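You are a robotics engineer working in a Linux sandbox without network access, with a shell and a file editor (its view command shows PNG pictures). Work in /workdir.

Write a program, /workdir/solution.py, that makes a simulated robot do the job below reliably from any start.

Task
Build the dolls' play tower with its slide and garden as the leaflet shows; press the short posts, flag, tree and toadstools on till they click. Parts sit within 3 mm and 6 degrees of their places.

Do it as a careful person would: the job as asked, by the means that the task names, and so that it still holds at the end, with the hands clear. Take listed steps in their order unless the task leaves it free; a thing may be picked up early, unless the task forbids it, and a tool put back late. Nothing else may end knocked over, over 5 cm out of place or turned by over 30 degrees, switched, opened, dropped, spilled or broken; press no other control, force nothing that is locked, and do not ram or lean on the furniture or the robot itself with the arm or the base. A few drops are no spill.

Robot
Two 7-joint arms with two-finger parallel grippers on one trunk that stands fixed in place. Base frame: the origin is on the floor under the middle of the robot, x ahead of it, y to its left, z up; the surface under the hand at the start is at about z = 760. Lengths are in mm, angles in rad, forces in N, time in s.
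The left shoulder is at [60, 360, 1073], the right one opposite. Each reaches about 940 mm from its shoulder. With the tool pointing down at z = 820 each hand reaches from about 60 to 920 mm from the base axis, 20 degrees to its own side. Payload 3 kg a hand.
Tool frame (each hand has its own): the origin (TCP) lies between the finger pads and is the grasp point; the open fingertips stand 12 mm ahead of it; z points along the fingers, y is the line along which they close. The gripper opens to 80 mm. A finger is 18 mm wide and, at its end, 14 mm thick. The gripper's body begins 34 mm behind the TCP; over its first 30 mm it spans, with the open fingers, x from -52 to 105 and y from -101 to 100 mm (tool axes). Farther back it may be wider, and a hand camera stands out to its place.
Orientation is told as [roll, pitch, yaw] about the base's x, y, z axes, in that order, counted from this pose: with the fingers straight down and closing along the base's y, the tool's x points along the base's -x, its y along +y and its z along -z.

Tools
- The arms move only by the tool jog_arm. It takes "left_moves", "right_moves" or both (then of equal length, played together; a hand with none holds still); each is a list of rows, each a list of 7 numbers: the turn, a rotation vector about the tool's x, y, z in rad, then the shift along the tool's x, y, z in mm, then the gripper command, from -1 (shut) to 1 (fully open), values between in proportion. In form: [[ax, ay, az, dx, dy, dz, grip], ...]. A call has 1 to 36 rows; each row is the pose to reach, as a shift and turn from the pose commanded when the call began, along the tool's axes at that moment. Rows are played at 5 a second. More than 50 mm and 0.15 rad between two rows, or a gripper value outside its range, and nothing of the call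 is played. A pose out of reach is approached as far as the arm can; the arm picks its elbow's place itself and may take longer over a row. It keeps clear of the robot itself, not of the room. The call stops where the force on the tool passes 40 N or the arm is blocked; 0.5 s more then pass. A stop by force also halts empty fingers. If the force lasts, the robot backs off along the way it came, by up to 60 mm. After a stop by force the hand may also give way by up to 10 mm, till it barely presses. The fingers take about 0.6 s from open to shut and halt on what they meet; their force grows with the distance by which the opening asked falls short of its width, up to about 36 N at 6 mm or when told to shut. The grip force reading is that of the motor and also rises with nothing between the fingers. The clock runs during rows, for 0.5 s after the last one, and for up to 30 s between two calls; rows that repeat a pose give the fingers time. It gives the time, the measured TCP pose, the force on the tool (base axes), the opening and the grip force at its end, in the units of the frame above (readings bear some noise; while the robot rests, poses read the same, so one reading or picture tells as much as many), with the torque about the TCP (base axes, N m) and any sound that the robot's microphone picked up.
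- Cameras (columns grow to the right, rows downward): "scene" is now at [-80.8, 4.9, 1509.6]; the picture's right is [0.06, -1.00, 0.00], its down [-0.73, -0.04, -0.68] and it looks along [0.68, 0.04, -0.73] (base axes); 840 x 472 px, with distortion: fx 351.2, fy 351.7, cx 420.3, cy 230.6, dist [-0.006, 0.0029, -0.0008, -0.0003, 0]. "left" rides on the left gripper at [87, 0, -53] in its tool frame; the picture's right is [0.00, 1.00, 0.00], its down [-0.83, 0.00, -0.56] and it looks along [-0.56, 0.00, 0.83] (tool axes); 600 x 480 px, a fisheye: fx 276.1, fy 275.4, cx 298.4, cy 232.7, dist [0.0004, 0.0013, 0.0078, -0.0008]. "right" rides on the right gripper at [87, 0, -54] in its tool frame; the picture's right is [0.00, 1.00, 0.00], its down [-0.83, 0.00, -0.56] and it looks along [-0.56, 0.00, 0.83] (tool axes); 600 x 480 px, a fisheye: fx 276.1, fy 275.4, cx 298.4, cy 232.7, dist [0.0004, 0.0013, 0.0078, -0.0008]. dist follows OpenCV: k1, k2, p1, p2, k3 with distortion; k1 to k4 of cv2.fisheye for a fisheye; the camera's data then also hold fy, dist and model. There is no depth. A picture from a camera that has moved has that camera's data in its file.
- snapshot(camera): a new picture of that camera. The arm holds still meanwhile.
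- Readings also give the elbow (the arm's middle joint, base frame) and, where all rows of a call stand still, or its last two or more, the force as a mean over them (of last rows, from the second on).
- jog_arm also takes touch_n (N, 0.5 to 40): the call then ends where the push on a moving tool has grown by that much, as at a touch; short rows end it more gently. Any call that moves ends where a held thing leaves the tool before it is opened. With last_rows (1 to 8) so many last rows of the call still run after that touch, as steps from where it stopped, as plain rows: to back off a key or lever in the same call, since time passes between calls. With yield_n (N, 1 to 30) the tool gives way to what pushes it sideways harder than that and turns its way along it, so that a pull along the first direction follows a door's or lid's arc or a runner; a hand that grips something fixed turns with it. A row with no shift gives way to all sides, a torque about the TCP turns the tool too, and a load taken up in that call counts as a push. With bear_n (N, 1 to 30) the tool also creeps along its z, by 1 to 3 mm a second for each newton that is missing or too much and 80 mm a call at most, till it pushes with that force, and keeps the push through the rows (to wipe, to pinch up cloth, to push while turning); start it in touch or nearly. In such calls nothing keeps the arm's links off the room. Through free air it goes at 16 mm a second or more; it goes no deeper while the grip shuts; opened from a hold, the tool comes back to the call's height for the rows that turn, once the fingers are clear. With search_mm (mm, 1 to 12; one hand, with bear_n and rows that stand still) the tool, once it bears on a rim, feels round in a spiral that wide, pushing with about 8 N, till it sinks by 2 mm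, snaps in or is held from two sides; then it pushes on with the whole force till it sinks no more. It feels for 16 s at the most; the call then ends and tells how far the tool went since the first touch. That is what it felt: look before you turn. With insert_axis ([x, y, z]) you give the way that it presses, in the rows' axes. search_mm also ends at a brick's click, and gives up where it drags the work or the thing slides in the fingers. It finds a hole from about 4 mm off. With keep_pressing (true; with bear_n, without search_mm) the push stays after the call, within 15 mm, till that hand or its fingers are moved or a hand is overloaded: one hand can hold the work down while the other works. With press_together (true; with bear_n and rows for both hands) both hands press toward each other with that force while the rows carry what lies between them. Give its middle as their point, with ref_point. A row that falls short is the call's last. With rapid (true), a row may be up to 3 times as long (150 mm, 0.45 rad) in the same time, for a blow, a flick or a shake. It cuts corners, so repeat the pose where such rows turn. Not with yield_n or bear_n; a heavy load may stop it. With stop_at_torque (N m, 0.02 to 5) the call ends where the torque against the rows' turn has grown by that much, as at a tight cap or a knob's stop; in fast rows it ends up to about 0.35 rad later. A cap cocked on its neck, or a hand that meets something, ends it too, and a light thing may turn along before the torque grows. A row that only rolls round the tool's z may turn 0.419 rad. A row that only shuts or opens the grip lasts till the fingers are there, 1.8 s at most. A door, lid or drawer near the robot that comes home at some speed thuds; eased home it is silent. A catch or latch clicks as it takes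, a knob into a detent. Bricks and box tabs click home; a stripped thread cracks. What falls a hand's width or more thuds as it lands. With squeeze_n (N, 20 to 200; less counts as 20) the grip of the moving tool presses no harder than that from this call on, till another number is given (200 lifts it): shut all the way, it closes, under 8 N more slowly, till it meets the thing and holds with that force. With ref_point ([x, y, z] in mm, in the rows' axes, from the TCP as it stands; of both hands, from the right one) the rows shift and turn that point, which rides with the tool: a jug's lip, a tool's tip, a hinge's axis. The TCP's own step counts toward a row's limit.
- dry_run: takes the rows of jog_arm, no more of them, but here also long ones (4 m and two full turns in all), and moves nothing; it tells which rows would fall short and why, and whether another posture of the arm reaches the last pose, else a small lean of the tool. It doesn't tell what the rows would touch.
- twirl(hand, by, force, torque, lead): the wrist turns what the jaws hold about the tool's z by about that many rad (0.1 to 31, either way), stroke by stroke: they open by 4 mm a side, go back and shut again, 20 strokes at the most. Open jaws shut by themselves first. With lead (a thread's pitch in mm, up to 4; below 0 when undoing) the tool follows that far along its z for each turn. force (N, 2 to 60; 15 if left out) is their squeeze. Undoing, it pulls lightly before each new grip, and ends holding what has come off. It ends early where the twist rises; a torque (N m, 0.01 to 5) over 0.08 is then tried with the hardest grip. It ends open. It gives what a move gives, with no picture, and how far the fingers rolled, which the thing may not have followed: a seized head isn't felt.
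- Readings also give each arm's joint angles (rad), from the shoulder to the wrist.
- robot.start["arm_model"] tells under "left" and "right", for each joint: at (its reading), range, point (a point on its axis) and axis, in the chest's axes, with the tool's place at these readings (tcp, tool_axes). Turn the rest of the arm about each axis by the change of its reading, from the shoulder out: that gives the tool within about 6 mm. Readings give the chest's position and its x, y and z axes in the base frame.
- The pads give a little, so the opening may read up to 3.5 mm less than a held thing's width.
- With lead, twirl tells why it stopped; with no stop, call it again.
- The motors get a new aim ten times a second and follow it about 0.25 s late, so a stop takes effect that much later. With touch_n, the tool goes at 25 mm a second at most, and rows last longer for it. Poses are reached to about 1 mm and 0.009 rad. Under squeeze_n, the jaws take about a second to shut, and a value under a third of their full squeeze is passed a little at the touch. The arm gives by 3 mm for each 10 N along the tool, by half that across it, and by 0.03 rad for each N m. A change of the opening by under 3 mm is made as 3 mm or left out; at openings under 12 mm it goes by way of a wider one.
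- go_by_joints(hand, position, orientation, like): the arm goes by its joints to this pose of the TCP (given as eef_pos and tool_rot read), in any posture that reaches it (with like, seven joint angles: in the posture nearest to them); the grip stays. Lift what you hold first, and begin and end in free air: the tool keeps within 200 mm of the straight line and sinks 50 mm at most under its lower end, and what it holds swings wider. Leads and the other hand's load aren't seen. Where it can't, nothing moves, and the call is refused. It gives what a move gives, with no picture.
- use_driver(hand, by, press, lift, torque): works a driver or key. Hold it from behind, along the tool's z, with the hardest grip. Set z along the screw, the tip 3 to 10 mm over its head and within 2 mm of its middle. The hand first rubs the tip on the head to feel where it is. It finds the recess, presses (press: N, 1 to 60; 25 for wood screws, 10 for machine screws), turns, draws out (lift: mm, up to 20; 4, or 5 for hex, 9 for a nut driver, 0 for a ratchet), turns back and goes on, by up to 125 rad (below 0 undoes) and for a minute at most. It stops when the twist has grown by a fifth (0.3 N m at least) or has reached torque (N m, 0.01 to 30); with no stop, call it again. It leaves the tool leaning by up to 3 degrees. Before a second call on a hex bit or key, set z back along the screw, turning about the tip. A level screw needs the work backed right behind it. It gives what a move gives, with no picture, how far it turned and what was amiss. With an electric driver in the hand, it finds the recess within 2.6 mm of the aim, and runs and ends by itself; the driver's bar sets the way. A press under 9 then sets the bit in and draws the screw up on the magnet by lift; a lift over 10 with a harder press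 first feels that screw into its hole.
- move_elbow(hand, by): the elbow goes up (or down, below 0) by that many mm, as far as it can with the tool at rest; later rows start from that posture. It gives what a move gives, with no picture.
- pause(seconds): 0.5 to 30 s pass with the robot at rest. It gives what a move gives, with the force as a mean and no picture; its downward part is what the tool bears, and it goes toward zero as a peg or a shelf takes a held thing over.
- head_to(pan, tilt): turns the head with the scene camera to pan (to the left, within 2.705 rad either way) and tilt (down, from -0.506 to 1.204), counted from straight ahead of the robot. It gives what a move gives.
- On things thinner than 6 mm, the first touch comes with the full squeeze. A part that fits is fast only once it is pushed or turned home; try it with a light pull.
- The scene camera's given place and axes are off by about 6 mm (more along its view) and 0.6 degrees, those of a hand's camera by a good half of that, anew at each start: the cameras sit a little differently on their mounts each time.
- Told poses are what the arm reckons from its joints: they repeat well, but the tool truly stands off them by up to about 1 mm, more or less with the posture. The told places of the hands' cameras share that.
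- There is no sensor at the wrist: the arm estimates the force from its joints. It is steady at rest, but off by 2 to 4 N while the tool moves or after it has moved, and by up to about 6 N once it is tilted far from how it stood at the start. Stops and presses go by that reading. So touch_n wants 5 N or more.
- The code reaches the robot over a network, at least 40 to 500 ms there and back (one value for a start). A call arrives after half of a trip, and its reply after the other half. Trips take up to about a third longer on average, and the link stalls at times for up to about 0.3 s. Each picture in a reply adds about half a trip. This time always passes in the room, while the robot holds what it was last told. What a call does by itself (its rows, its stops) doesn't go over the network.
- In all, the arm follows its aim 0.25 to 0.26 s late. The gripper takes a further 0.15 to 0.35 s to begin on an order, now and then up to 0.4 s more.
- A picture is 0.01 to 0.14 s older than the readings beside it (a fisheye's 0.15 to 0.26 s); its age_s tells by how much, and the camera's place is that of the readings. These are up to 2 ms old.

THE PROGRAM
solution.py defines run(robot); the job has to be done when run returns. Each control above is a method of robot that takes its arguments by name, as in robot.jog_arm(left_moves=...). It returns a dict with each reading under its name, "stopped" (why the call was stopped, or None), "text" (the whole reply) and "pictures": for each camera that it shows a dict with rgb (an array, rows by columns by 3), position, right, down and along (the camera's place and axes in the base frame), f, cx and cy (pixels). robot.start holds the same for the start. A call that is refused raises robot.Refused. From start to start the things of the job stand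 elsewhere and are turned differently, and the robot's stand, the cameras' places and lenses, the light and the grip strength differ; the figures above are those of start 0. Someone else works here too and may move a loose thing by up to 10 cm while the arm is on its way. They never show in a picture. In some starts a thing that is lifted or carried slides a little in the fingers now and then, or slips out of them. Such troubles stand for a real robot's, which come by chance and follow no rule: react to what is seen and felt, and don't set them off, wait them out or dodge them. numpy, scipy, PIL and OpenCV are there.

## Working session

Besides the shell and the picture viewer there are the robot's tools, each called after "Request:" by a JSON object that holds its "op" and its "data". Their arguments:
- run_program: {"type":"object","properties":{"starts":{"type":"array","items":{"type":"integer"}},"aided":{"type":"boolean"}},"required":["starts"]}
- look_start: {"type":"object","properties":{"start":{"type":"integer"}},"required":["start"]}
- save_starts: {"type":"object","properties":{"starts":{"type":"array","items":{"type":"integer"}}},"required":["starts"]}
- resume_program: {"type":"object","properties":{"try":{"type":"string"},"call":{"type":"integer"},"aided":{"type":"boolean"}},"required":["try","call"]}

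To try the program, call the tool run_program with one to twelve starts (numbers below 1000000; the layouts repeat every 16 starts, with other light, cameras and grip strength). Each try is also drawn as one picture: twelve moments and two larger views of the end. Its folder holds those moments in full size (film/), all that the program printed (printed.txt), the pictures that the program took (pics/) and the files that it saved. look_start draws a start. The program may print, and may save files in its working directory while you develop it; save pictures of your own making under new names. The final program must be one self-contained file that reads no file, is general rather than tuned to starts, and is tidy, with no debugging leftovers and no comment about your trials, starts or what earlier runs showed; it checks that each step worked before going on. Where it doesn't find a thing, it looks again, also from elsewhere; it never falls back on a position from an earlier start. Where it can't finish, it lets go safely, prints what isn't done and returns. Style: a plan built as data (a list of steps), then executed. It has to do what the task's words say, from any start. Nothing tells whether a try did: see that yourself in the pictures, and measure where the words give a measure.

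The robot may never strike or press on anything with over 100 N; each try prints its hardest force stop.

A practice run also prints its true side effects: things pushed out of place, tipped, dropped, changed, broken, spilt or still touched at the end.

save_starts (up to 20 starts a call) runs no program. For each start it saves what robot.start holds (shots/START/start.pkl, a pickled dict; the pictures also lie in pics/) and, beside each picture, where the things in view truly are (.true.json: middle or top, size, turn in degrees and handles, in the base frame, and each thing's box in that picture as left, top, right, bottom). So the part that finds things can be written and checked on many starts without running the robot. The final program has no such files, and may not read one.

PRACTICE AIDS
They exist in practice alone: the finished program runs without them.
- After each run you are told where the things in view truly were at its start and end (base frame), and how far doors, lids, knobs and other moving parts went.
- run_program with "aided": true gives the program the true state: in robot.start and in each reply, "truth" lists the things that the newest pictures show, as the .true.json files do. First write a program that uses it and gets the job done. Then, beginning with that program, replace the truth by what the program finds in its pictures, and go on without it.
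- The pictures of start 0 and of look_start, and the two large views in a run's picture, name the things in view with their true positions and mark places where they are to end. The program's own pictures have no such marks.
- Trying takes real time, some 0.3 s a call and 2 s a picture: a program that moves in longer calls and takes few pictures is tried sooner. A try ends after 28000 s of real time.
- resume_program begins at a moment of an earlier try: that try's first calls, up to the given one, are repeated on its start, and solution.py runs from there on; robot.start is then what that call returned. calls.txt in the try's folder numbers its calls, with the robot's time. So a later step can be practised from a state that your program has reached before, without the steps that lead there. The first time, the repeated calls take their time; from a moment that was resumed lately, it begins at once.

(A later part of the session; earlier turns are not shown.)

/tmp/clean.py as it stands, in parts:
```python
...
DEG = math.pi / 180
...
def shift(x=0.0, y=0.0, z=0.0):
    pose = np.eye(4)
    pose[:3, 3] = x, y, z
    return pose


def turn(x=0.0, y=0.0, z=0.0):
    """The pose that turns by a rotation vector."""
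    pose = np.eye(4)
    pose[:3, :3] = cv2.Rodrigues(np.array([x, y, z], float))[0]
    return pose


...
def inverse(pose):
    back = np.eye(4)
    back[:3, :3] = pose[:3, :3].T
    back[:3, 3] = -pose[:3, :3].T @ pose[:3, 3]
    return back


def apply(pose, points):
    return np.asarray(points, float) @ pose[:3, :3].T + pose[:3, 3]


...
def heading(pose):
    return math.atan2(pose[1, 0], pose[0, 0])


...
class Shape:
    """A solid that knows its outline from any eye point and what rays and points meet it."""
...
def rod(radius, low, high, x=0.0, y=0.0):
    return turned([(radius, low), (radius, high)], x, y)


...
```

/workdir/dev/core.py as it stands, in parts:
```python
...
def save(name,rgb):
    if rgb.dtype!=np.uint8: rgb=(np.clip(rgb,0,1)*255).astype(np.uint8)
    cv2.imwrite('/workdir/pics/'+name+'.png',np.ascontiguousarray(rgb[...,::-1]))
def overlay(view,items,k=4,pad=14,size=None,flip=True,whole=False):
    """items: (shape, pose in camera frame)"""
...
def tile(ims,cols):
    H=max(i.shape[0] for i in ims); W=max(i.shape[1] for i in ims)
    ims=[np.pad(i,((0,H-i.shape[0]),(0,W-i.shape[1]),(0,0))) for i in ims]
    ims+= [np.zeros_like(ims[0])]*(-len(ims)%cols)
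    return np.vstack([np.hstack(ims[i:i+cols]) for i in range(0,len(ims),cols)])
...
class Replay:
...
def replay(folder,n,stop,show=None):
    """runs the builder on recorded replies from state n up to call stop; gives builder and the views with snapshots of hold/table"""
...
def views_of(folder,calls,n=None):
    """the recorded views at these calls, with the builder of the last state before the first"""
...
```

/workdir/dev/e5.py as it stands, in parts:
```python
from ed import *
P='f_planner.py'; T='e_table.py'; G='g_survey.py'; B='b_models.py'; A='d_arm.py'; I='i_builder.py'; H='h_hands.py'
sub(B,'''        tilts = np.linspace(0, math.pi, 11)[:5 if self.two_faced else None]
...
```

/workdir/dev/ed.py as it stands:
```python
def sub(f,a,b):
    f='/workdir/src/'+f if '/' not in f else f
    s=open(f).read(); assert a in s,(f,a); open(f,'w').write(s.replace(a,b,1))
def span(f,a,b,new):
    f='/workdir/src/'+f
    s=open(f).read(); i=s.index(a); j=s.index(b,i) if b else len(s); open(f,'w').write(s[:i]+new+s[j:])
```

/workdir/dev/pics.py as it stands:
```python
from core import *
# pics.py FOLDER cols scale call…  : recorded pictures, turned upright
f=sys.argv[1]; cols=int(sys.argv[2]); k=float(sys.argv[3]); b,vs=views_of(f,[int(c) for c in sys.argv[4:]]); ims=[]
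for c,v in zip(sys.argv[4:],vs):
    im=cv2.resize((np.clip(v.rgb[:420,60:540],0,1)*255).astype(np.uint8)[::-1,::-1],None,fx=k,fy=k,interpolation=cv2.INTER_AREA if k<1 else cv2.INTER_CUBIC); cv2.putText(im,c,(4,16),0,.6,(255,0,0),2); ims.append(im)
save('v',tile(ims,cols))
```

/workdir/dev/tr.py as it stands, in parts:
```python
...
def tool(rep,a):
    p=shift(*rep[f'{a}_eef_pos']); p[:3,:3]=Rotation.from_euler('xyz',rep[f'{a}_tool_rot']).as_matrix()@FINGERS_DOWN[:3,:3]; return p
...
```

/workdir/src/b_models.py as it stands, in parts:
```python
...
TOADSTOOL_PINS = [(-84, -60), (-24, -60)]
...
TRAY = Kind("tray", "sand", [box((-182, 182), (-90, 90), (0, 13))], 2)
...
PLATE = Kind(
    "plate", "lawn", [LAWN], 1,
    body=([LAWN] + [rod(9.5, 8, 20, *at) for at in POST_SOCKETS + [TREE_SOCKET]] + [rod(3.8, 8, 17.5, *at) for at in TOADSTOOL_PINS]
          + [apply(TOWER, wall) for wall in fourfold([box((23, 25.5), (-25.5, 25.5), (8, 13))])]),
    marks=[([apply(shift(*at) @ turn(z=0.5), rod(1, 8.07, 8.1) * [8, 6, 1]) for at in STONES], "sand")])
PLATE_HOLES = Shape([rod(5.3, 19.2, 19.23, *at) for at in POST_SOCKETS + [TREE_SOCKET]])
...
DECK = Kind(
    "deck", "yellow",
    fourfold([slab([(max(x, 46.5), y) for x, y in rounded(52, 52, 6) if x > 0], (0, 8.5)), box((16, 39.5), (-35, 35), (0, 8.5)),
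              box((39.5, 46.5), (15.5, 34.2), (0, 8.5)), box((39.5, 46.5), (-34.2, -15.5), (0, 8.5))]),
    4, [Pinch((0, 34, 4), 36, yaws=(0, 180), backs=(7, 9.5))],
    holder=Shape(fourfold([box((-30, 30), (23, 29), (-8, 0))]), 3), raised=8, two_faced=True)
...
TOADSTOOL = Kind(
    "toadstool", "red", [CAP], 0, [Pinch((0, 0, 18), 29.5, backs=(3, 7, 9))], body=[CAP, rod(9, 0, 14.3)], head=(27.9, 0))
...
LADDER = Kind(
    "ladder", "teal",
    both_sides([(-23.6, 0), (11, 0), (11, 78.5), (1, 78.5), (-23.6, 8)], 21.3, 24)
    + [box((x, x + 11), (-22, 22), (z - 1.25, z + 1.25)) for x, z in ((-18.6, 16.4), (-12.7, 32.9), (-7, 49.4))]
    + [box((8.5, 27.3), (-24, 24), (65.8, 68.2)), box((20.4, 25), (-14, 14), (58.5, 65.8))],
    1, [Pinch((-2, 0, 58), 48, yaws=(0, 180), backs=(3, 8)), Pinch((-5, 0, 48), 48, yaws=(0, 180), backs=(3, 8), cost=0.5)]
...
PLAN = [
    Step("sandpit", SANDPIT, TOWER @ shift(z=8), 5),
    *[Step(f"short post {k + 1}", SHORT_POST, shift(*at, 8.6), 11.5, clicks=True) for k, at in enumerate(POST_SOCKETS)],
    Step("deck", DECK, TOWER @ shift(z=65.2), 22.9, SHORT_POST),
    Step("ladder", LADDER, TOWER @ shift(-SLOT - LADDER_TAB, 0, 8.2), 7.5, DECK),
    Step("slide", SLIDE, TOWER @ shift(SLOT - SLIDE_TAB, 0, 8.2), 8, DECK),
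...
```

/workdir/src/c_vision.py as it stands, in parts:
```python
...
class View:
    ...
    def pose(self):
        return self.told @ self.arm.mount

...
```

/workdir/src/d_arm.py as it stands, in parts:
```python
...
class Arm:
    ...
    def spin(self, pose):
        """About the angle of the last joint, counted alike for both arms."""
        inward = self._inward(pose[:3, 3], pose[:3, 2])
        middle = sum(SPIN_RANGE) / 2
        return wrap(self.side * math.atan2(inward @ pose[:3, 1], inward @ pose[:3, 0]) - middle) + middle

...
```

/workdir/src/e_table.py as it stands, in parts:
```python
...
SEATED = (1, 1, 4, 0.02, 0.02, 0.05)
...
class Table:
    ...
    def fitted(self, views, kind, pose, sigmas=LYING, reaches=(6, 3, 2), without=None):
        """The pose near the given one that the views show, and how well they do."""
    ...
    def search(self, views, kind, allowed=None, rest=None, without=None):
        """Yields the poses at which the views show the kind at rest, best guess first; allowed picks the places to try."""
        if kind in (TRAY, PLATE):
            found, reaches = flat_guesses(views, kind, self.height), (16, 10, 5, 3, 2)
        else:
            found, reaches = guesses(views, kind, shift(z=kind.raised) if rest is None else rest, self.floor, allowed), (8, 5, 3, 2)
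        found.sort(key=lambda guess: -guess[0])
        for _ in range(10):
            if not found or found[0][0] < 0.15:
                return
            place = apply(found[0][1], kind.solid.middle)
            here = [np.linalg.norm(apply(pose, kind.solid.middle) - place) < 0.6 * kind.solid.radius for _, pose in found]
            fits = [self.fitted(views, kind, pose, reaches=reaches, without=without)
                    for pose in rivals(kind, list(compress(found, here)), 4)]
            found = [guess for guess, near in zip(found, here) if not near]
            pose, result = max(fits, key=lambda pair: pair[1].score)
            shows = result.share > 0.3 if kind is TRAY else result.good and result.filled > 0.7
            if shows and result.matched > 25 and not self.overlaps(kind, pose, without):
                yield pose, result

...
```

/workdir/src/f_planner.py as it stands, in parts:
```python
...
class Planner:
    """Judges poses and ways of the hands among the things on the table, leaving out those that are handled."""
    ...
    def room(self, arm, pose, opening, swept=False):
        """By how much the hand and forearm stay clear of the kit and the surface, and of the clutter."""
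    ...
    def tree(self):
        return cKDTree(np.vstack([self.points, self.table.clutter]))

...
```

```bash
cd /workdir/dev; python - <<'E'
from ed import *
sub('e_table.py','shows = result.share > 0.3 if kind is TRAY else','shows = result.share > 0.3 if kind in (TRAY, PLATE) else')
E
cd ..; cat dev/show.sh; dev/show.sh 021_start47 225 300 220; dev/show.sh 021_start47 555 580 220
```

```text
#!/bin/bash
# show.sh folder from to  (call numbers)
awk -v a=$2 -v b=$3 '{n=substr($1,2)+0} $1!~/^\[/{if(p)print;next} {p=(n>=a&&n<=b)} p' /workdir/runs/$1/trace.txt | grep -v "\] lined\|\] plate \|\] host \|\] press \|\] released" | cut -c1-${4:-190}
[228] elbow right 44 [ 352. -286. 1199.] [ 315. -235. 1235.] 0.3 [ 0.04  1.    0.89  1.34 -0.86  1.29 -0.49] [ 0.35  0.81  0.38  1.37 -0.42  1.13 -0.68]
[229] hold [ 0.  -0.1  0.6] [ 0.4 -0.2  0.3] 0.62 0.87 395 
[229] unsure tall post 0.45 0.89 95 9
[229] off [ 0.    2.87 56.29] 1.2
[231] hold [-0.2 -0.3 -0.4] [ 0.  -0.   0.9] 0.70 0.89 231 
[231] off [ 0.92 -0.51 20.63] 0.8
[233] hold [-0.2 -0.   0.3] [ 0.3  0.1 -0.4] 0.59 0.92 203 
[233] off [ 0.   -0.31 11.84] 1.2
[237] sunk [-0.08  0.63  6.7 ] [-0.7  0.2  1.6]
[239] sunk [-0.6   0.73  6.7 ] [-0.5  0.3  2.6]
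[241] sunk [ 0.09 -1.67  5.6 ] [-1.2  1.5  2.6]
[244] sunk [-0.51 -2.37 -0.9 ] [0.3 2.7 2. ]
[250] placed ladder [ 0.83 -0.5   1.11] [1.39 1.25 1.18] 0.63 0.94 435 plate [621.94 -63.41 760.  ]
[250] state slide
[250] == slide slide right 0 0 (-34, -23.75, 69) 4.9
[254] part [ 0.01  0.01  0.24 -0.    0.    0.  ] 0.89 0.99 564
[259] hold [ 0.6 -0.1  0.1] [ 0.2 -1.4 -0.5] 0.91 0.98 331 
[259] off [ 2.44  5.36 64.13] 1.6
[260] touched 42.9 [-2.   0.   3.5]
[261] touched 42.9 [-1.7  0.7  2.5]
[261] TROUBLE the hand met something
[263] => slide 3.1
[265] hold [ 0.7 -0.2  0.2] [ 0.  -1.5 -0.3] 0.90 0.99 325 
[265] off [ 1.96  1.12 56.99] 0.5
[267] hold [ 0.6 -0.1  0.3] [ 0.1 -1.4 -0.1] 0.88 0.99 315 
[267] off [-0.62  0.11 22.  ] 0.3
[269] hold [ 0.6 -0.3 -0.2] [ 0.1 -1.3 -0.2] 0.91 0.99 326 
[269] off [-0.02 -0.16 11.83] 0.3
[270] sunk [-1.08 -1.57  1.21] [-1.4  1.1  1.3]
[276] placed slide [ 1.74 -0.54 -0.79] [-0.22  0.52  0.82] 0.74 0.99 536 plate [620.54 -63.01 760.  ]
[276] state railing 1
[276] == railing railing 1 left 16 16 (0, 0, 33) 2.5
[282] part [ 0.04  0.08  0.05  0.   -0.   -0.  ] 0.94 0.99 690
[287] hold [-0.9 -0.  -0.2] [-0.2  0.1 -0.1] 0.91 0.93 312 
[287] off [-1.35  0.44 54.85] 0.6
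[289] hold [-0.9 -0.  -0.2] [-0.2  0.1 -0.2] 0.90 0.92 302 
[289] off [ 0.19  0.65 22.4 ] 0.5
[291] hold [-1.  -0.  -0.3] [-0.2  0.1 -0.2] 0.90 0.92 297 
[291] off [ 0.26 -0.07 11.54] 0.2
[292] sunk [ 0.06  0.99 -0.47] [ 1.  -0.4 -2.2]
[298] placed railing 1 [-0.55  0.01  0.31] [ 0.04  0.48 -0.48] 0.89 0.91 648 plate [620.8  -65.95 760.  ]
[298] state railing 2
[298] == railing railing 2 left 16 16 (0, 0, 33) 4.4
[557] placed crown [-0.17 -1.14  0.46] [ 0.27 -0.04  0.12] 0.72 0.96 374 plate [619.21 -64.03 760.  ]
[565] placed roof [-1.36 -0.06  0.19] [-0.12 -0.54  0.05] 0.75 0.94 1252 plate [619.28 -65.14 760.  ]
[565] placed deck [-0.56 -0.22 -0.26] [-0.15  0.03  0.19] 0.77 0.84 307 plate [619.28 -65.14 760.  ]
[565] placed short post 3 [-0.   -0.2   1.23] [-0.2  -0.07 -0.02] 0.76 0.84 81 plate [619.28 -65.14 760.  ]
[565] placed short post 4 [0.15 0.17 1.2 ] [ 0.13 -0.08  0.01] 0.79 0.79 38 plate [619.28 -65.14 760.  ]
[565] placed short post 2 [-0.02  0.02 -0.03] [ 0.02  0.01 -0.  ] 0.24 0.41 3 plate [619.28 -65.14 760.  ]
[565] placed short post 1 [-0.11 -0.06  0.49] [-0.1  -0.01  0.  ] 0.74 0.78 64 plate [619.28 -65.14 760.  ]
[565] placed tall post 4 [0.48 0.35 0.18] [-0.3   0.35  0.12] 0.92 0.99 234 plate [619.28 -65.14 760.  ]
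[565] placed tall post 3 [ 0.01 -0.2  -0.49] [-0.32  0.82  0.1 ] 0.77 0.97 241 plate [619.28 -65.14 760.  ]
[565] placed tall post 1 [-0.76 -0.25 -1.05] [0.06 0.06 0.08] 0.82 0.97 171 plate [619.28 -65.14 760.  ]
[565] placed tall post 2 [0.03 0.26 1.16] [0.22 0.01 0.  ] 0.77 0.93 35 plate [619.28 -65.14 760.  ]
[565] placed railing 1 [-1.14 -0.6   0.15] [-0.24 -0.35 -1.24] 0.59 0.79 195 plate [619.28 -65.14 760.  ]
[565] placed railing 2 [-0.45  0.4  -4.25] [ 0.04 -0.08 -0.97] 0.63 0.96 37 plate [619.28 -65.14 760.  ]
[565] placed slide [ 0.6   0.01 -0.09] [-0.4  -0.05  0.35] 0.82 0.96 396 plate [619.28 -65.14 760.  ]
[565] placed ladder [0.1  0.53 8.38] [-0.43  0.1   0.46] 0.2 0.47 54 plate [619.28 -65.14 760.  ]
[565] placed crown [-0.41  0.01 -0.1 ] [ 0.02  0.04 -0.09] 0.89 0.93 561 plate [619.28 -65.14 760.  ]
[565] placed sandpit [-0.   -0.09  0.25] [ 0.   -0.01 -0.18] 0.12 0.13 8 plate [619.28 -65.14 760.  ]
[565] placed toadstool 2 [-0.31  0.86  0.37] [-0.05 -0.04 -0.09] 0.76 0.94 176 plate [619.28 -65.14 760.  ]
[565] placed toadstool 1 [-0.4   0.81  0.08] [-0.15  0.02 -0.03] 0.74 0.92 131 plate [619.28 -65.14 760.  ]
[565] placed trunk [-0.47 -0.18  0.51] [-0.02 -0.12 -0.06] 0.91 0.96 187 plate [619.28 -65.14 760.  ]
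[565] placed flag [ 0.22  1.29 -0.17] [ 0.01  0.08 -0.16] 0.62 0.96 312 plate [619.28 -65.14 760.  ]
[567] elbow right 43 [ 185. -131. 1270.] [ 213. -187. 1304.] 0.6 [-1.79 -0.78  2.05  1.44  0.7   1.33 -0.37] [-2.09 -0.56  2.55  1.47  0.33  1.2  -0.19]
[570] placed ladder [0. 0. 0.] [0. 0. 0.] 0.0 0.0 0 plate [620.33 -65.69 760.  ]
[572] elbow right 50 [-100. -547. 1288.] [ -95. -456. 1344.] 0.7 [-2.53  1.01  2.3   2.53 -0.69  1.46  0.62] [-2.86  0.78  2.51  2.56 -0.45  1.29  0.4 ]
```

```bash
cd /workdir/dev; cat > t64.py <<'E'
from core import *
f='021_start47'
calls=[231,233,248,250,252,254,259,263,265,274,276,287]
b,vs=views_of(f,calls,250)
lad=[p for p in b.table.parts if p.kind is LADDER][0]
print(b.table.plate.pose[:3,3],heading(b.table.plate.pose)/DEG)
ims=[]
for c,v in zip(calls,vs):
    im=overlay(v,[(LADDER.looks[0][0],inverse(v.pose)@lad.pose)],size=(380,380),pad=50); cv2.putText(im,str(c),(4,16),0,.6,(255,0,0),2); ims.append(im)
    q,r=b.table.fitted([v],LADDER,lad.pose,SEATED,(14,8,4,2),lad); print(c,v.tool[:3,3],r.values[:3],r.values[3:]/DEG,round(r.share,2),round(r.sought))
save('v',tile(ims,4))
E
python t64.py
```

```text
[621.94 -63.41 760.  ] -92.34014264280738
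231 [649.51  42.61 850.55] [-0.53  0.09  7.37] [-0.13 -0.43  0.2 ] 0.11 376
233 [649.05  43.05 840.93] [ 0.87  0.48 11.25] [-0.51  0.11  1.56] 0.56 342
248 [649.65  47.42 872.63] [ 1.2  -0.   -0.28] [-0.55  0.55  1.3 ] 0.92 301
250 [646.38  35.5  894.58] [ 0.27 -1.01 -0.13] [0.57 0.31 1.23] 0.78 379
252 [ 834.9  -273.3   948.76] [-0.08 -0.04  0.17] [ 0.03 -0.06  0.07] 0.28 35
254 [ 836.31 -275.13  889.62] [0. 0. 0.] [0. 0. 0.] 0.0 0
259 [621.83 -91.46 912.91] [0. 0. 0.] [0. 0. 0.] 0.0 62
263 [620.65 -93.86 904.77] [0. 0. 0.] [0. 0. 0.] 0.0 35
265 [620.65 -93.86 904.77] [0. 0. 0.] [0. 0. 0.] 0.0 35
274 [619.22 -93.68 893.14] [0.37 0.22 7.8 ] [-0.21  0.46 -0.13] 0.25 61
276 [ 638.99 -129.31  895.48] [-0.26  0.57  9.98] [-0.53 -0.23 -0.31] 0.51 171
287 [600.4  -26.83 917.28] [2.72 1.46 7.65] [-1.    0.71 -0.13] 0.37 414
```

View /workdir/pics/v.png

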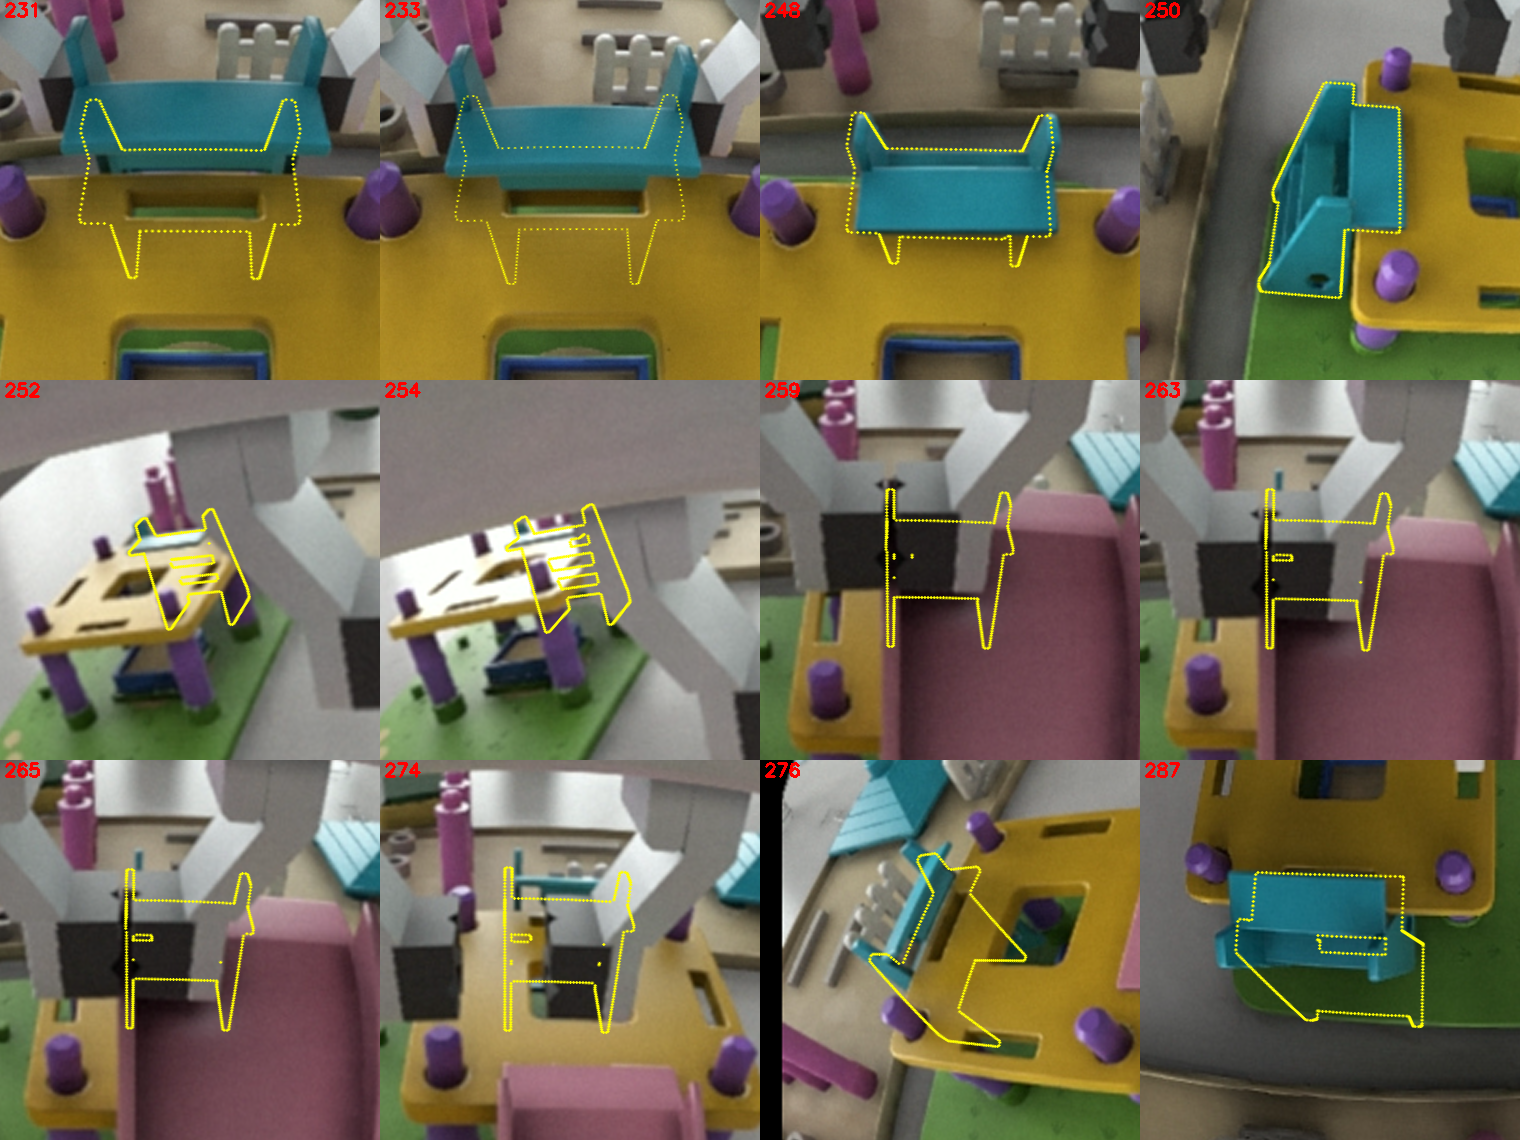

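```bash
cd /workdir/dev; cat > t65.py <<'E'
from core import *
f='021_start47'
R=Replay(f)
for c in range(249,268):
    nm,k,rep=R.log[c-1]
    if nm=='snapshot': print(c,nm); continue
    print(c,nm,{a:(len(v) if isinstance(v,list) else v) for a,v in k.items()},rep['clock'],rep['right_eef_pos'],rep['right_ft_force'],rep['right_elbow'],rep.get('heard'),rep['stopped'])
print(R.log[259][2]['text'])
print(np.array(R.log[259][1]['right_moves']))
calls=[252,254]
b,vs=views_of(f,calls,250)
lad=[p for p in b.table.parts if p.kind is LADDER][0]; deck=[p for p in b.table.parts if p.kind is DECK][0]
ims=[]
for c,v in zip(calls,vs):
    for it in ([(LADDER.looks[0][0],inverse(v.pose)@lad.pose),(DECK.looks[0][0],inverse(v.pose)@deck.pose)],):
        ims.append(overlay(v,it,size=(700,600),pad=5))
save('v',tile(ims,2))
E
python t65.py; ls ../runs/021_start47/film; grep -n -i "moved\|someone\|slid" ../runs/021_start47/printed.txt
```

```text
249 jog_arm {'right_moves': 16} 577.9 [646.4, 35.6, 894.6] [-2.8, 0.7, 0.0] [299.1, -230.0, 1254.1] None None
250 snapshot
251 jog_arm {'right_moves': 21} 583.5 [833.8, -274.3, 948.8] [-1.6, 0.5, -0.2] [362.0, -352.0, 1197.8] None None
252 snapshot
253 jog_arm {'right_moves': 7, 'touch_n': 9.0} 587.8 [834.9, -276.5, 889.6] [-1.7, 0.5, 1.8] [369.1, -355.1, 1178.1] None None
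254 snapshot
255 jog_arm {'right_moves': 10, 'touch_n': 9.0} 591.4 [835.2, -277.5, 844.8] [-1.7, -1.0, 1.5] [375.1, -354.0, 1158.0] None None
256 jog_arm {'right_moves': 2} 592.9 [835.2, -277.5, 844.9] [-1.9, -1.0, 1.6] [375.1, -354.0, 1158.0] None None
257 jog_arm {'right_moves': 4, 'touch_n': 9.0} 594.6 [835.3, -277.2, 859.1] [-1.0, 0.8, -0.3] [373.1, -353.9, 1164.9] None None
258 jog_arm {'right_moves': 20} 599.5 [620.0, -92.9, 912.7] [-3.9, -1.4, 18.2] [262.0, -316.8, 1326.0] None None
259 snapshot
260 jog_arm {'right_moves': 6, 'touch_n': 9.0} 601.3 [620.5, -92.8, 912.9] [-2.0, 0.0, 3.5] [262.0, -316.8, 1326.0] None stopped in row 1 (right hand): the force on the tool changed by as much as was asked; the commanded pose now lies on the row's line, as far along as the tool got
261 jog_arm {'right_moves': 6, 'touch_n': 9.0} 602.5 [621.3, -92.5, 912.9] [-1.7, 0.7, 2.5] [262.9, -316.9, 1325.2] None stopped in row 1 (right hand): the force on the tool changed by as much as was asked; the commanded pose now lies on the row's line, as far along as the tool got
262 jog_arm {'right_moves': 2} 603.6 [620.2, -92.6, 913.1] [-1.4, 1.5, 1.2] [262.0, -316.9, 1325.8] None None
263 jog_arm {'right_moves': 4, 'touch_n': 9.0} 605.3 [619.9, -92.5, 926.4] [-0.9, -0.4, -1.3] [255.9, -317.0, 1330.9] None None
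264 jog_arm {'right_moves': 8} 607.7 [619.5, -95.0, 904.9] [-1.4, 0.5, 1.4] [264.2, -315.1, 1323.8] None None
265 snapshot
266 jog_arm {'right_moves': 5, 'touch_n': 9.0} 610.8 [618.1, -95.5, 869.9] [-1.6, 1.5, 1.0] [278.9, -312.1, 1309.9] None None
267 snapshot
clock: 601.3
left_eef_pos: [379.6, 521.6, 1099.7]
left_tool_rot: [0.0, 0.001, 0.464]
left_ft_force: [0.8, -2.9, 1.5]
left_wrist_torque: [0.28, -0.01, -0.08]
left_width: 46.8
left_grip_force: 0.1
left_joint angles: [-0.227, -0.632, -0.211, 2.581, -0.134, 1.187, 0.117]
left_elbow: [-62.2, 350.0, 1376.1]
right_eef_pos: [620.5, -92.8, 912.9]
right_tool_rot: [-0.002, -0.002, 1.531]
right_ft_force: [-2.0, 0.0, 3.5]
right_wrist_torque: [-0.1, -0.08, -0.06]
right_width: 2.1
right_grip_force: 43.6
right_joint angles: [0.045, 0.445, 0.426, 1.934, -0.25, 0.81, -0.923]
right_elbow: [262.0, -316.8, 1326.0]
right joints allow a turn about the tool's z of: [3.665, -3.142]
chest position: [0.0, -0.0, 1072.9]
chest axes: [[1.0, 0.0, 0.0], [0.0, 1.0, 0.0], [0.0, 0.0, 1.0]]
head pan, tilt: [0.208, 0.613]
stopped in row 1 (right hand): the force on the tool changed by as much as was asked; the commanded pose now lies on the row's line, as far along as the tool got
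[[-0.    0.01  0.    0.84  0.53 10.71 -1.  ]
 [-0.    0.01  0.    1.67  1.05 21.43 -1.  ]
 [-0.    0.02  0.    2.51  1.58 32.14 -1.  ]
 [-0.    0.03  0.    3.35  2.11 42.85 -1.  ]
 [-0.    0.03  0.    3.35  2.11 42.85 -1.  ]
 [-0.    0.03  0.    3.35  2.11 42.85 -1.  ]]
00_0s.png
01_49s.png
02_81s.png
03_161s.png
04_233s.png
05_293s.png
06_422s.png
07_525s.png
08_728s.png
09_996s.png
10_1106s.png
11_1289s.png
1:slide: the hand met something
```

View /workdir/pics/v.png

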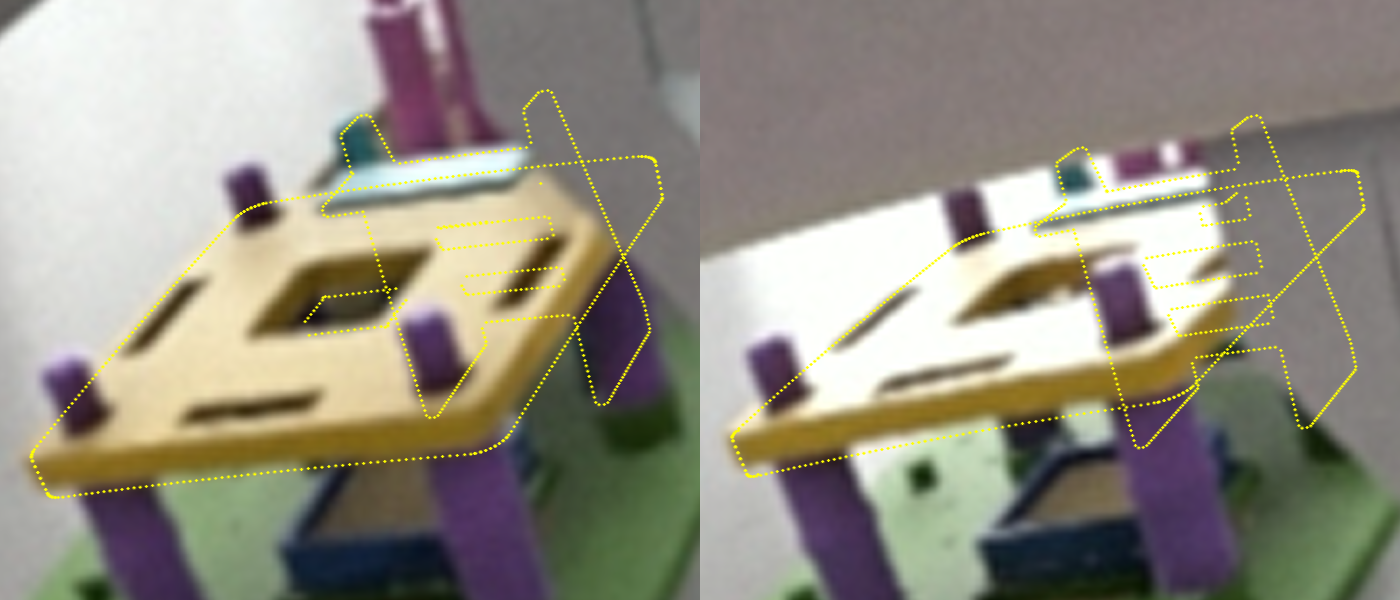

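```bash
cd /workdir/dev; cat > t66.py <<'E'
from core import *
f='021_start47'
b,seen=replay(f,250,257)
R=Replay(f); h=b.hold; arm=h.arm; print(arm.pose[:3,3])
P=Planner(b.table,h.part)
lad=[p for p in b.table.parts if p.kind is LADDER][0]
for r in R.log[257][1]['right_moves']:
    p=arm.pose@shift(*r[3:6])@turn(*r[:3]); L=apply(p,h.load)
    print(p[:3,3].round(),round(heading(p)/DEG),round(arm.spin(p)/DEG),np.round(P.room(arm,p,h.width),1),'load',round(P.tree.query(L)[0].min(),1),'low',L[:,2].min().round())
for c in (256,257,258,260):
    rep=R.log[c-1][2]; print(c,rep['right_joint angles'],rep['right_wrist_torque'],rep['right_width'],rep['left_ft_force'])
print(R.log[257][2]['text'][-400:])
E
python t66.py | tail -32
```

```text
[ 835. -277.  939.] -89 -85 [22.  17.9] load 69.4 low 859.0
[ 835. -277.  965.] -89 -85 [22.  17.8] load 54.2 low 885.0
[ 835. -277.  965.] -89 -85 [22.  17.8] load 54.2 low 885.0
[ 814. -259.  965.] -89 -83 [22. 22.] load 78.3 low 885.0
[ 792. -241.  965.] -90 -81 [22. 22.] load 98.1 low 885.0
[ 770. -222.  965.] -90 -79 [22. 22.] load 111.7 low 885.0
[ 749. -204.  965.] -90 -77 [22. 22.] load 99.1 low 885.0
[ 727. -185.  965.] -91 -75 [22. 22.] load 85.1 low 885.0
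[ 705. -167.  965.] -91 -72 [22. 22.] load 78.0 low 885.0
[ 684. -149.  965.] -91 -70 [22. 22.] load 74.9 low 885.0
[ 662. -130.  965.] -92 -67 [22. 22.] load 63.1 low 885.0
[ 641. -112.  965.] -92 -65 [22. 22.] load 50.3 low 885.0
[619. -94. 965.] -92 -62 [22. 22.] load 44.1 low 885.0
[619. -94. 965.] -92 -62 [22. 22.] load 44.1 low 885.0
[619. -94. 935.] -92 -62 [22. 22.] load 21.1 low 855.0
[619. -94. 905.] -92 -62 [22. 22.] load 1.9 low 825.0
[619. -94. 905.] -92 -62 [22. 22.] load 1.9 low 825.0
[619. -94. 905.] -92 -62 [22. 22.] load 1.9 low 825.0
256 [-0.052, 1.061, 0.276, 1.019, -0.274, 1.093, -1.372] [-0.02, -0.11, -0.14] 2.1 [-0.5, -1.3, 0.2]
257 [-0.052, 1.04, 0.279, 1.021, -0.271, 1.112, -1.374] [0.07, -0.12, -0.1] 2.1 [-0.4, -1.3, 0.3]
258 [0.044, 0.443, 0.428, 1.941, -0.25, 0.801, -0.922] [0.05, 0.06, -0.09] 2.1 [0.3, -2.8, 1.1]
260 [0.045, 0.445, 0.426, 1.934, -0.25, 0.81, -0.923] [-0.1, -0.08, -0.06] 2.1 [0.8, -2.9, 1.5]
, 18.46]
right_wrist_torque: [0.05, 0.06, -0.09]
right_width: 2.1
right_grip_force: 42.8
right_joint angles: [0.044, 0.443, 0.428, 1.941, -0.25, 0.801, -0.922]
right_elbow: [262.0, -316.8, 1326.0]
right joints allow a turn about the tool's z of: [3.665, -3.142]
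chest position: [-0.4, -0.0, 1072.9]
chest axes: [[1.0, 0.0, 0.0004], [0.0, 1.0, 0.0], [-0.0004, 0.0, 1.0]]
head pan, tilt: [0.208, 0.613]
```

```bash
cd /workdir/dev; python pics.py 021_start47 2 1.5 259 265
```

```text
(no output)
```

```bash
cd /workdir; grep -n "state toadstool" runs/021_start43/trace.txt; cat runs/021_start43/printed.txt | cut -c1-150; awk '{n=substr($1,2)+0} n>=476&&n<=600' runs/021_start43/trace.txt | grep -v "elbow\|\] press " | cut -c1-190
```

```text
372:[475] state toadstool 1
toadstool 1: the toadstool does not sit in its place
toadstool 1: the part has slid, so that the hand has no room
toadstool 1: the hand met something
toadstool 1: the hand met something
toadstool 1: the hand met something
toadstool 1: the hand met something
toadstool 1: the part is not seen between the fingers
toadstool 1: there is no free way for the hand
toadstool 1: the hand met something
toadstool 1: there is no free way for the hand
toadstool 1: the hand met something
toadstool 1: not where it was: toadstool
toadstool 1: there is no free way for the hand
Stopped: toadstool 1 did not work
Not done: toadstool 1, toadstool 2, crown
calls 701 real s 3518 cpu s 344
[479] part [ 0.01  0.12  0.01 -0.    0.   -0.  ] 0.89 0.99 278
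[485] hold [ 0.1  0.3 -0.3] [0.1 0.1 0. ] 0.51 0.59 73 [ 0.7 -0.1 -1.3] [-0.1  4.1 -0. ] 0.71 0.83 101 SLID
[485] plate [ 0.94  0.45 -0.15] [-0.02  0.   -0.04] 0.82 467
[485] off [13.34 -9.77 58.31] 4.5
[487] hold [ 0.  -0.2  0. ] [ 0.  0. -0.] 0.84 0.91 114 
[487] plate [-1.08 -0.72  0.74] [-0.09  0.06  0.03] 0.8 877
[487] off [ 0.79  0.96 22.83] 0.3
[489] hold [ 0.  -0.2  0. ] [ 0. -0. -0.] 0.80 0.91 111 
[489] plate [ 2.44  1.3  -0.15] [-0.02 -0.02 -0.02] 0.75 746
[489] off [-1.93 -0.85 13.96] 0.2
[492] lined [-0.09  0.02 12.9 ] 0.2
[493] sunk [0.31 0.62 8.5 ] [-2.8 -0.8  1.4]
[495] sunk [0.21 0.45 8.41] [-3.3 -1.1  3.5]
[497] lined [-0.12  0.12 13.92] 0.3
[498] sunk [-0.58 -1.37  8.42] [-2.7 -1.1  1.5]
[501] lined [-0.44  0.23 13.31] 0.2
[502] sunk [-0.19  1.64  8.32] [-2.5 -0.9  1.8]
[504] lined [ 0.12  0.03 13.62] 0.3
[505] sunk [ 1.18 -0.36  8.62] [-1.7 -0.1  1.5]
[508] lined [-0.23  0.12 13.28] 0.2
[509] sunk [-1.59  1.31  8.18] [-2.3 -0.9  2.1]
[512] lined [-0.02  0.59 13.42] 0.6
[513] sunk [-1.73 -0.5   8.32] [-1.8 -0.5  1.5]
[516] lined [ 0.32 -0.5  13.48] 0.4
[517] sunk [1.53 0.3  8.28] [-2.1  0.   0.4]
[520] lined [ 0.23  0.06 13.31] 0.4
[521] sunk [-0.68 -4.    8.21] [-0.8 -1.   1.1]
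[524] lined [ 0.58  0.19 13.69] 0.2
[525] sunk [0.79 3.75 8.09] [-2.4 -1.6  2.9]
[527] sunk [0.69 3.75 7.99] [-2.3 -1.5  2.7]
[528] search 2 [-0.31  1.33  2.79] stopped in row 2 (right hand): it sank and bears again, or is held from two sides; the commanded pose is now the measured one
[529] sunk [-0.31  1.23  2.79] [-1.6 -0.8  1.6]
[530] pressed -0.9 [-1.5 -1.4  2.6]
[531] pressed -0.2 [-2.3 -1.3  2.2]
[532] pressed -0.3 [-2.5 -1.5  2.8]
[535] released 0.29 0.39 48 0.02 0.05 4
[537] plate [-0.43  0.6   1.33] [-0.11  0.12  0.03] 0.82 843
[537] placed toadstool 1 [ 0.96 -0.12  4.1 ] [-0.    0.05  0.02] 0.13 0.29 33 plate [523.65 -75.12 760.  ]
[544] plate [ 0.33 -0.03  0.  ] [-0.02  0.02  0.02] 0.98 1215
[544] placed toadstool 1 [0. 0. 0.] [-0. -0. -0.] 0.0 0.21 0 plate [523.85 -75.08 760.  ]
[544] TROUBLE the toadstool does not sit in its place
[556] locate toadstool [ 437. -105.  785.] | 205 [ 433. -122.  776.] 68 0.89 0.94 | 204 [ 433. -122.  776.] 68 0.89 0.94 | 200 [ 433. -122.  776.] 67 0.88 0.94
[556] == toadstool toadstool 1 right 24 24 (0, 0, 18) 4.7
[560] part [-2.78  1.23  0.39 -0.   -0.    0.01] 0.71 0.84 196
[566] hold [-0.2 -0.1 -0.9] [ 0.  0. -0.] 0.49 0.87 40 [-0.9 -0.  -2.2] [  0.1 -25.8   0.1] 0.86 0.90 122 SLID
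[566] unsure toadstool 0.44 0.54 162 6
[566] plate [1.07 0.7  0.39] [-0.02  0.02  0.02] 0.85 479
[566] off [26.94 21.43 62.3 ] 26.1
[566] TROUBLE the part has slid, so that the hand has no room
[568] => None 10.3
[570] hold [-0.2 -0.5  0.1] [ 0.  -0.1  0. ] 0.75 0.86 109 
[570] off [ 0.97  0.72 49.86] 0.1
[572] hold [-0.2 -0.5  0.1] [ 0.  -0.1  0. ] 0.76 0.86 109 
[572] off [ 0.46  0.32 13.55] 0.1
[574] hold [-0.2 -0.5  0.1] [ 0.  -0.1  0. ] 0.75 0.85 109 
[574] off [-0.24  0.2   4.03] 0.1
[575] sunk [-0.1  -0.84 -0.65] [-2.3  0.3  0.2]
[578] released 0.89 0.99 155 0.05 0.21 9
[578] == toadstool toadstool 1 right 24 24 (0, 0, 18) 4.7
[582] part [-1.52  0.62  0.36 -0.    0.   -0.01] 0.72 0.76 213
[587] hold [-0.3  0.1 -0.4] [-0.  -0.2 -0. ] 0.76 0.96 105 
[587] unsure toadstool 0.43 0.56 162 6
[587] plate [-0.22 -0.02  0.36] [-0.02  0.02 -0.03] 0.82 468
[587] off [23.59 13.55 61.55] 0.9
[588] touched 45.3 [-1.9 -1.7  5.6]
[589] touched 45.8 [-1.6 -1.9  6.3]
[589] TROUBLE the hand met something
[591] => toadstool 1 4.9
[593] hold [-0.3  0.2 -0.4] [-0.  -0.2  0. ] 0.82 0.96 113 
[593] unsure toadstool 0.45 0.55 161 6
[593] plate [0.15 0.27 0.27] [-0.02  0.01 -0.02] 0.83 473
[593] off [23.65 12.73 61.68] 0.4
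[594] touched 44.3 [-2.5 -0.5  4. ]
[595] touched 45.8 [-2.6 -1.2  2.7]
[596] touched 47.1 [-2.  -1.3  3.9]
[596] TROUBLE the hand met something
[598] => toadstool 1 5.0
[600] hold [-0.3 -0.2 -0.4] [-0.  -0.2 -0. ] 0.70 0.79 99 
[600] unsure toadstool 0.45 0.54 147 7
[600] plate [0.15 0.52 0.15] [-0.03  0.02 -0.05] 0.84 479
[600] off [15.17 -6.57 58.91] 0.4
```

```bash
cd /workdir/dev; cat > t67.py <<'E'
from core import *
f='021_start43'
b,seen=replay(f,475,545)
ims=[]
st=[s for s in PLAN if s.name=='toadstool 1'][0]
for k in (485,487,489,535,537):
    v,things=seen[k]; cam=inverse(v.pose); plate=things[-1][1]
    c=[(np.linalg.norm(p[:3,3]-v.tool[:3,3]),kd,p) for kd,p in things if kd is TOADSTOOL]
    _,kd,p=min(c,key=lambda x:x[0])
    pin=Shape([rod(3.8,8,17.5,*at) for at in TOADSTOOL_PINS[:1]])
    im=overlay(v,[(kd.looks[0][0],cam@p),(pin,cam@plate)],size=(460,460),pad=35); cv2.putText(im,str(k),(4,16),0,.6,(255,0,0),2); ims.append(im)
    print(k,v.tool[:3,3],plate[:3,3],heading(plate)/DEG,(plate@st.seat)[:3,3],v.arm.name,heading(v.tool)/DEG)
v,things=seen[489]; ims.append(overlay(v,[(PLATE.looks[0][0],inverse(v.pose)@things[-1][1]),(PLATE_HOLES,inverse(v.pose)@things[-1][1])],size=(460,460),whole=True))
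save('v',tile(ims,3))
E
python t67.py | tail -5
```

```text
TROUBLE the arm fell short
replay diverged at 535 snapshot jog_arm
485 [ 446.72 -129.12  851.14] [525.35 -69.69 760.  ] -8.220305292214293 [ 433.64 -117.06  768.  ] right -98.16723505146803
487 [ 432.65 -121.18  816.4 ] [524.47 -70.34 760.  ] -8.189388868307386 [ 432.78 -117.77  768.  ] right -98.02515916827514
489 [ 432.44 -121.59  806.46] [527.01 -69.03 760.  ] -8.20070655578786 [ 435.31 -116.43  768.  ] right -98.19626001747098Traceback (most recent call last):
  File "/workdir/dev/t67.py", line 7, in <module>
    v,things=seen[k]; cam=inverse(v.pose); plate=things[-1][1]
             ~~~~^^^
KeyError: 535
```

```bash
cd /workdir/dev; cat > t67.py <<'E'
from core import *
f='021_start43'
b,seen=replay(f,475,490)
ims=[]
st=[s for s in PLAN if s.name=='toadstool 1'][0]
for k in (485,487,489):
    v,things=seen[k]; cam=inverse(v.pose); plate=things[-1][1]
    c=[(np.linalg.norm(p[:3,3]-v.tool[:3,3]),kd,p) for kd,p in things if kd is TOADSTOOL]
    _,kd,p=min(c,key=lambda x:x[0])
    pin=Shape([rod(3.8,8,17.5,*at) for at in TOADSTOOL_PINS[:1]])
    im=overlay(v,[(kd.looks[0][0],cam@p),(pin,cam@plate)],size=(480,440),pad=35); cv2.putText(im,str(k),(4,16),0,.6,(255,0,0),2); ims.append(im)
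for k in (485,487,489):
    v,things=seen[k]; ims.append(overlay(v,[(PLATE.looks[0][0],inverse(v.pose)@things[-1][1]),(PLATE_HOLES,inverse(v.pose)@things[-1][1])],size=(480,440),whole=True))
_,vs=views_of(f,[535,537,587],475)
for v in vs: ims.append(overlay(v,[(pin,inverse(v.pose)@seen[487][1][-1][1])],size=(480,440),pad=80))
save('v',tile(ims,3))
R=Replay(f)
for c in range(484,500):
    nm,k,rep=R.log[c-1]
    if nm!='snapshot': print(c,{a:(len(v) if isinstance(v,list) else v) for a,v in k.items()},rep['right_eef_pos'],rep['right_ft_force'],rep['right_wrist_torque'],rep['right_elbow'],rep.get('heard'),(rep['stopped'] or '')[:40])
E
python t67.py | tail -14
```

```text
off [-2.11 -1.17 14.02] 0.4
484 {'hand': 'right', 'by': 300} [446.4, -130.7, 850.4] [-1.1, -1.5, -0.1] [0.21, -0.44, 0.04] [204.0, -363.9, 1366.0] None 
486 {'right_moves': 6, 'touch_n': 9.0} [432.5, -122.8, 815.6] [-0.9, -0.9, 0.9] [0.11, -0.23, 0.01] [261.0, -409.0, 1326.0] None 
488 {'right_moves': 3, 'touch_n': 9.0} [432.5, -123.3, 805.6] [-1.6, -0.9, 1.2] [0.12, -0.42, 0.07] [270.1, -407.9, 1318.1] None 
490 {'right_moves': 5} [434.0, -122.4, 805.7] [-1.8, -1.1, 0.6] [0.14, -0.34, 0.02] [270.1, -406.9, 1317.8] None 
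491 {'right_moves': 5} [434.1, -121.1, 805.9] [-2.4, -0.8, 1.2] [0.14, -0.3, -0.13] [272.0, -407.1, 1316.9] None 
492 {'right_moves': 5} [434.1, -120.7, 805.4] [-2.5, -0.5, 1.5] [0.04, -0.47, -0.1] [272.0, -407.1, 1316.9] None 
493 {'right_moves': 21, 'touch_n': 6} [434.5, -120.1, 801.0] [-2.8, -0.8, 1.4] [0.11, -0.42, -0.09] [277.1, -408.0, 1313.0] None stopped in row 7 (right hand): the force
494 {'right_moves': 11, 'touch_n': np.float64(10.6)} [434.5, -120.3, 800.9] [-2.4, -0.7, 1.4] [0.01, -0.34, -0.02] [277.1, -408.0, 1313.0] None stopped in row 5 (right hand): the force
495 {'right_moves': 17, 'touch_n': 6} [434.4, -120.3, 800.9] [-3.3, -1.1, 3.5] [-0.05, -0.43, -0.02] [277.0, -408.0, 1311.9] None stopped in row 4 (right hand): the force
496 {'right_moves': 6} [433.9, -123.4, 805.8] [-2.4, -0.5, 1.4] [0.08, -0.34, -0.01] [269.9, -407.0, 1319.2] None 
497 {'right_moves': 5} [433.9, -122.5, 806.4] [-2.8, -0.6, 1.4] [0.08, -0.53, -0.19] [270.9, -409.9, 1316.9] None 
498 {'right_moves': 22, 'touch_n': 6} [433.7, -122.2, 800.9] [-2.7, -1.1, 1.5] [0.1, -0.44, 0.02] [277.0, -411.1, 1312.0] None stopped in row 7 (right hand): the force
499 {'right_moves': 6} [435.2, -118.7, 806.3] [-2.6, -0.8, 1.6] [0.1, -0.48, 0.04] [271.1, -404.1, 1319.0] None 
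```

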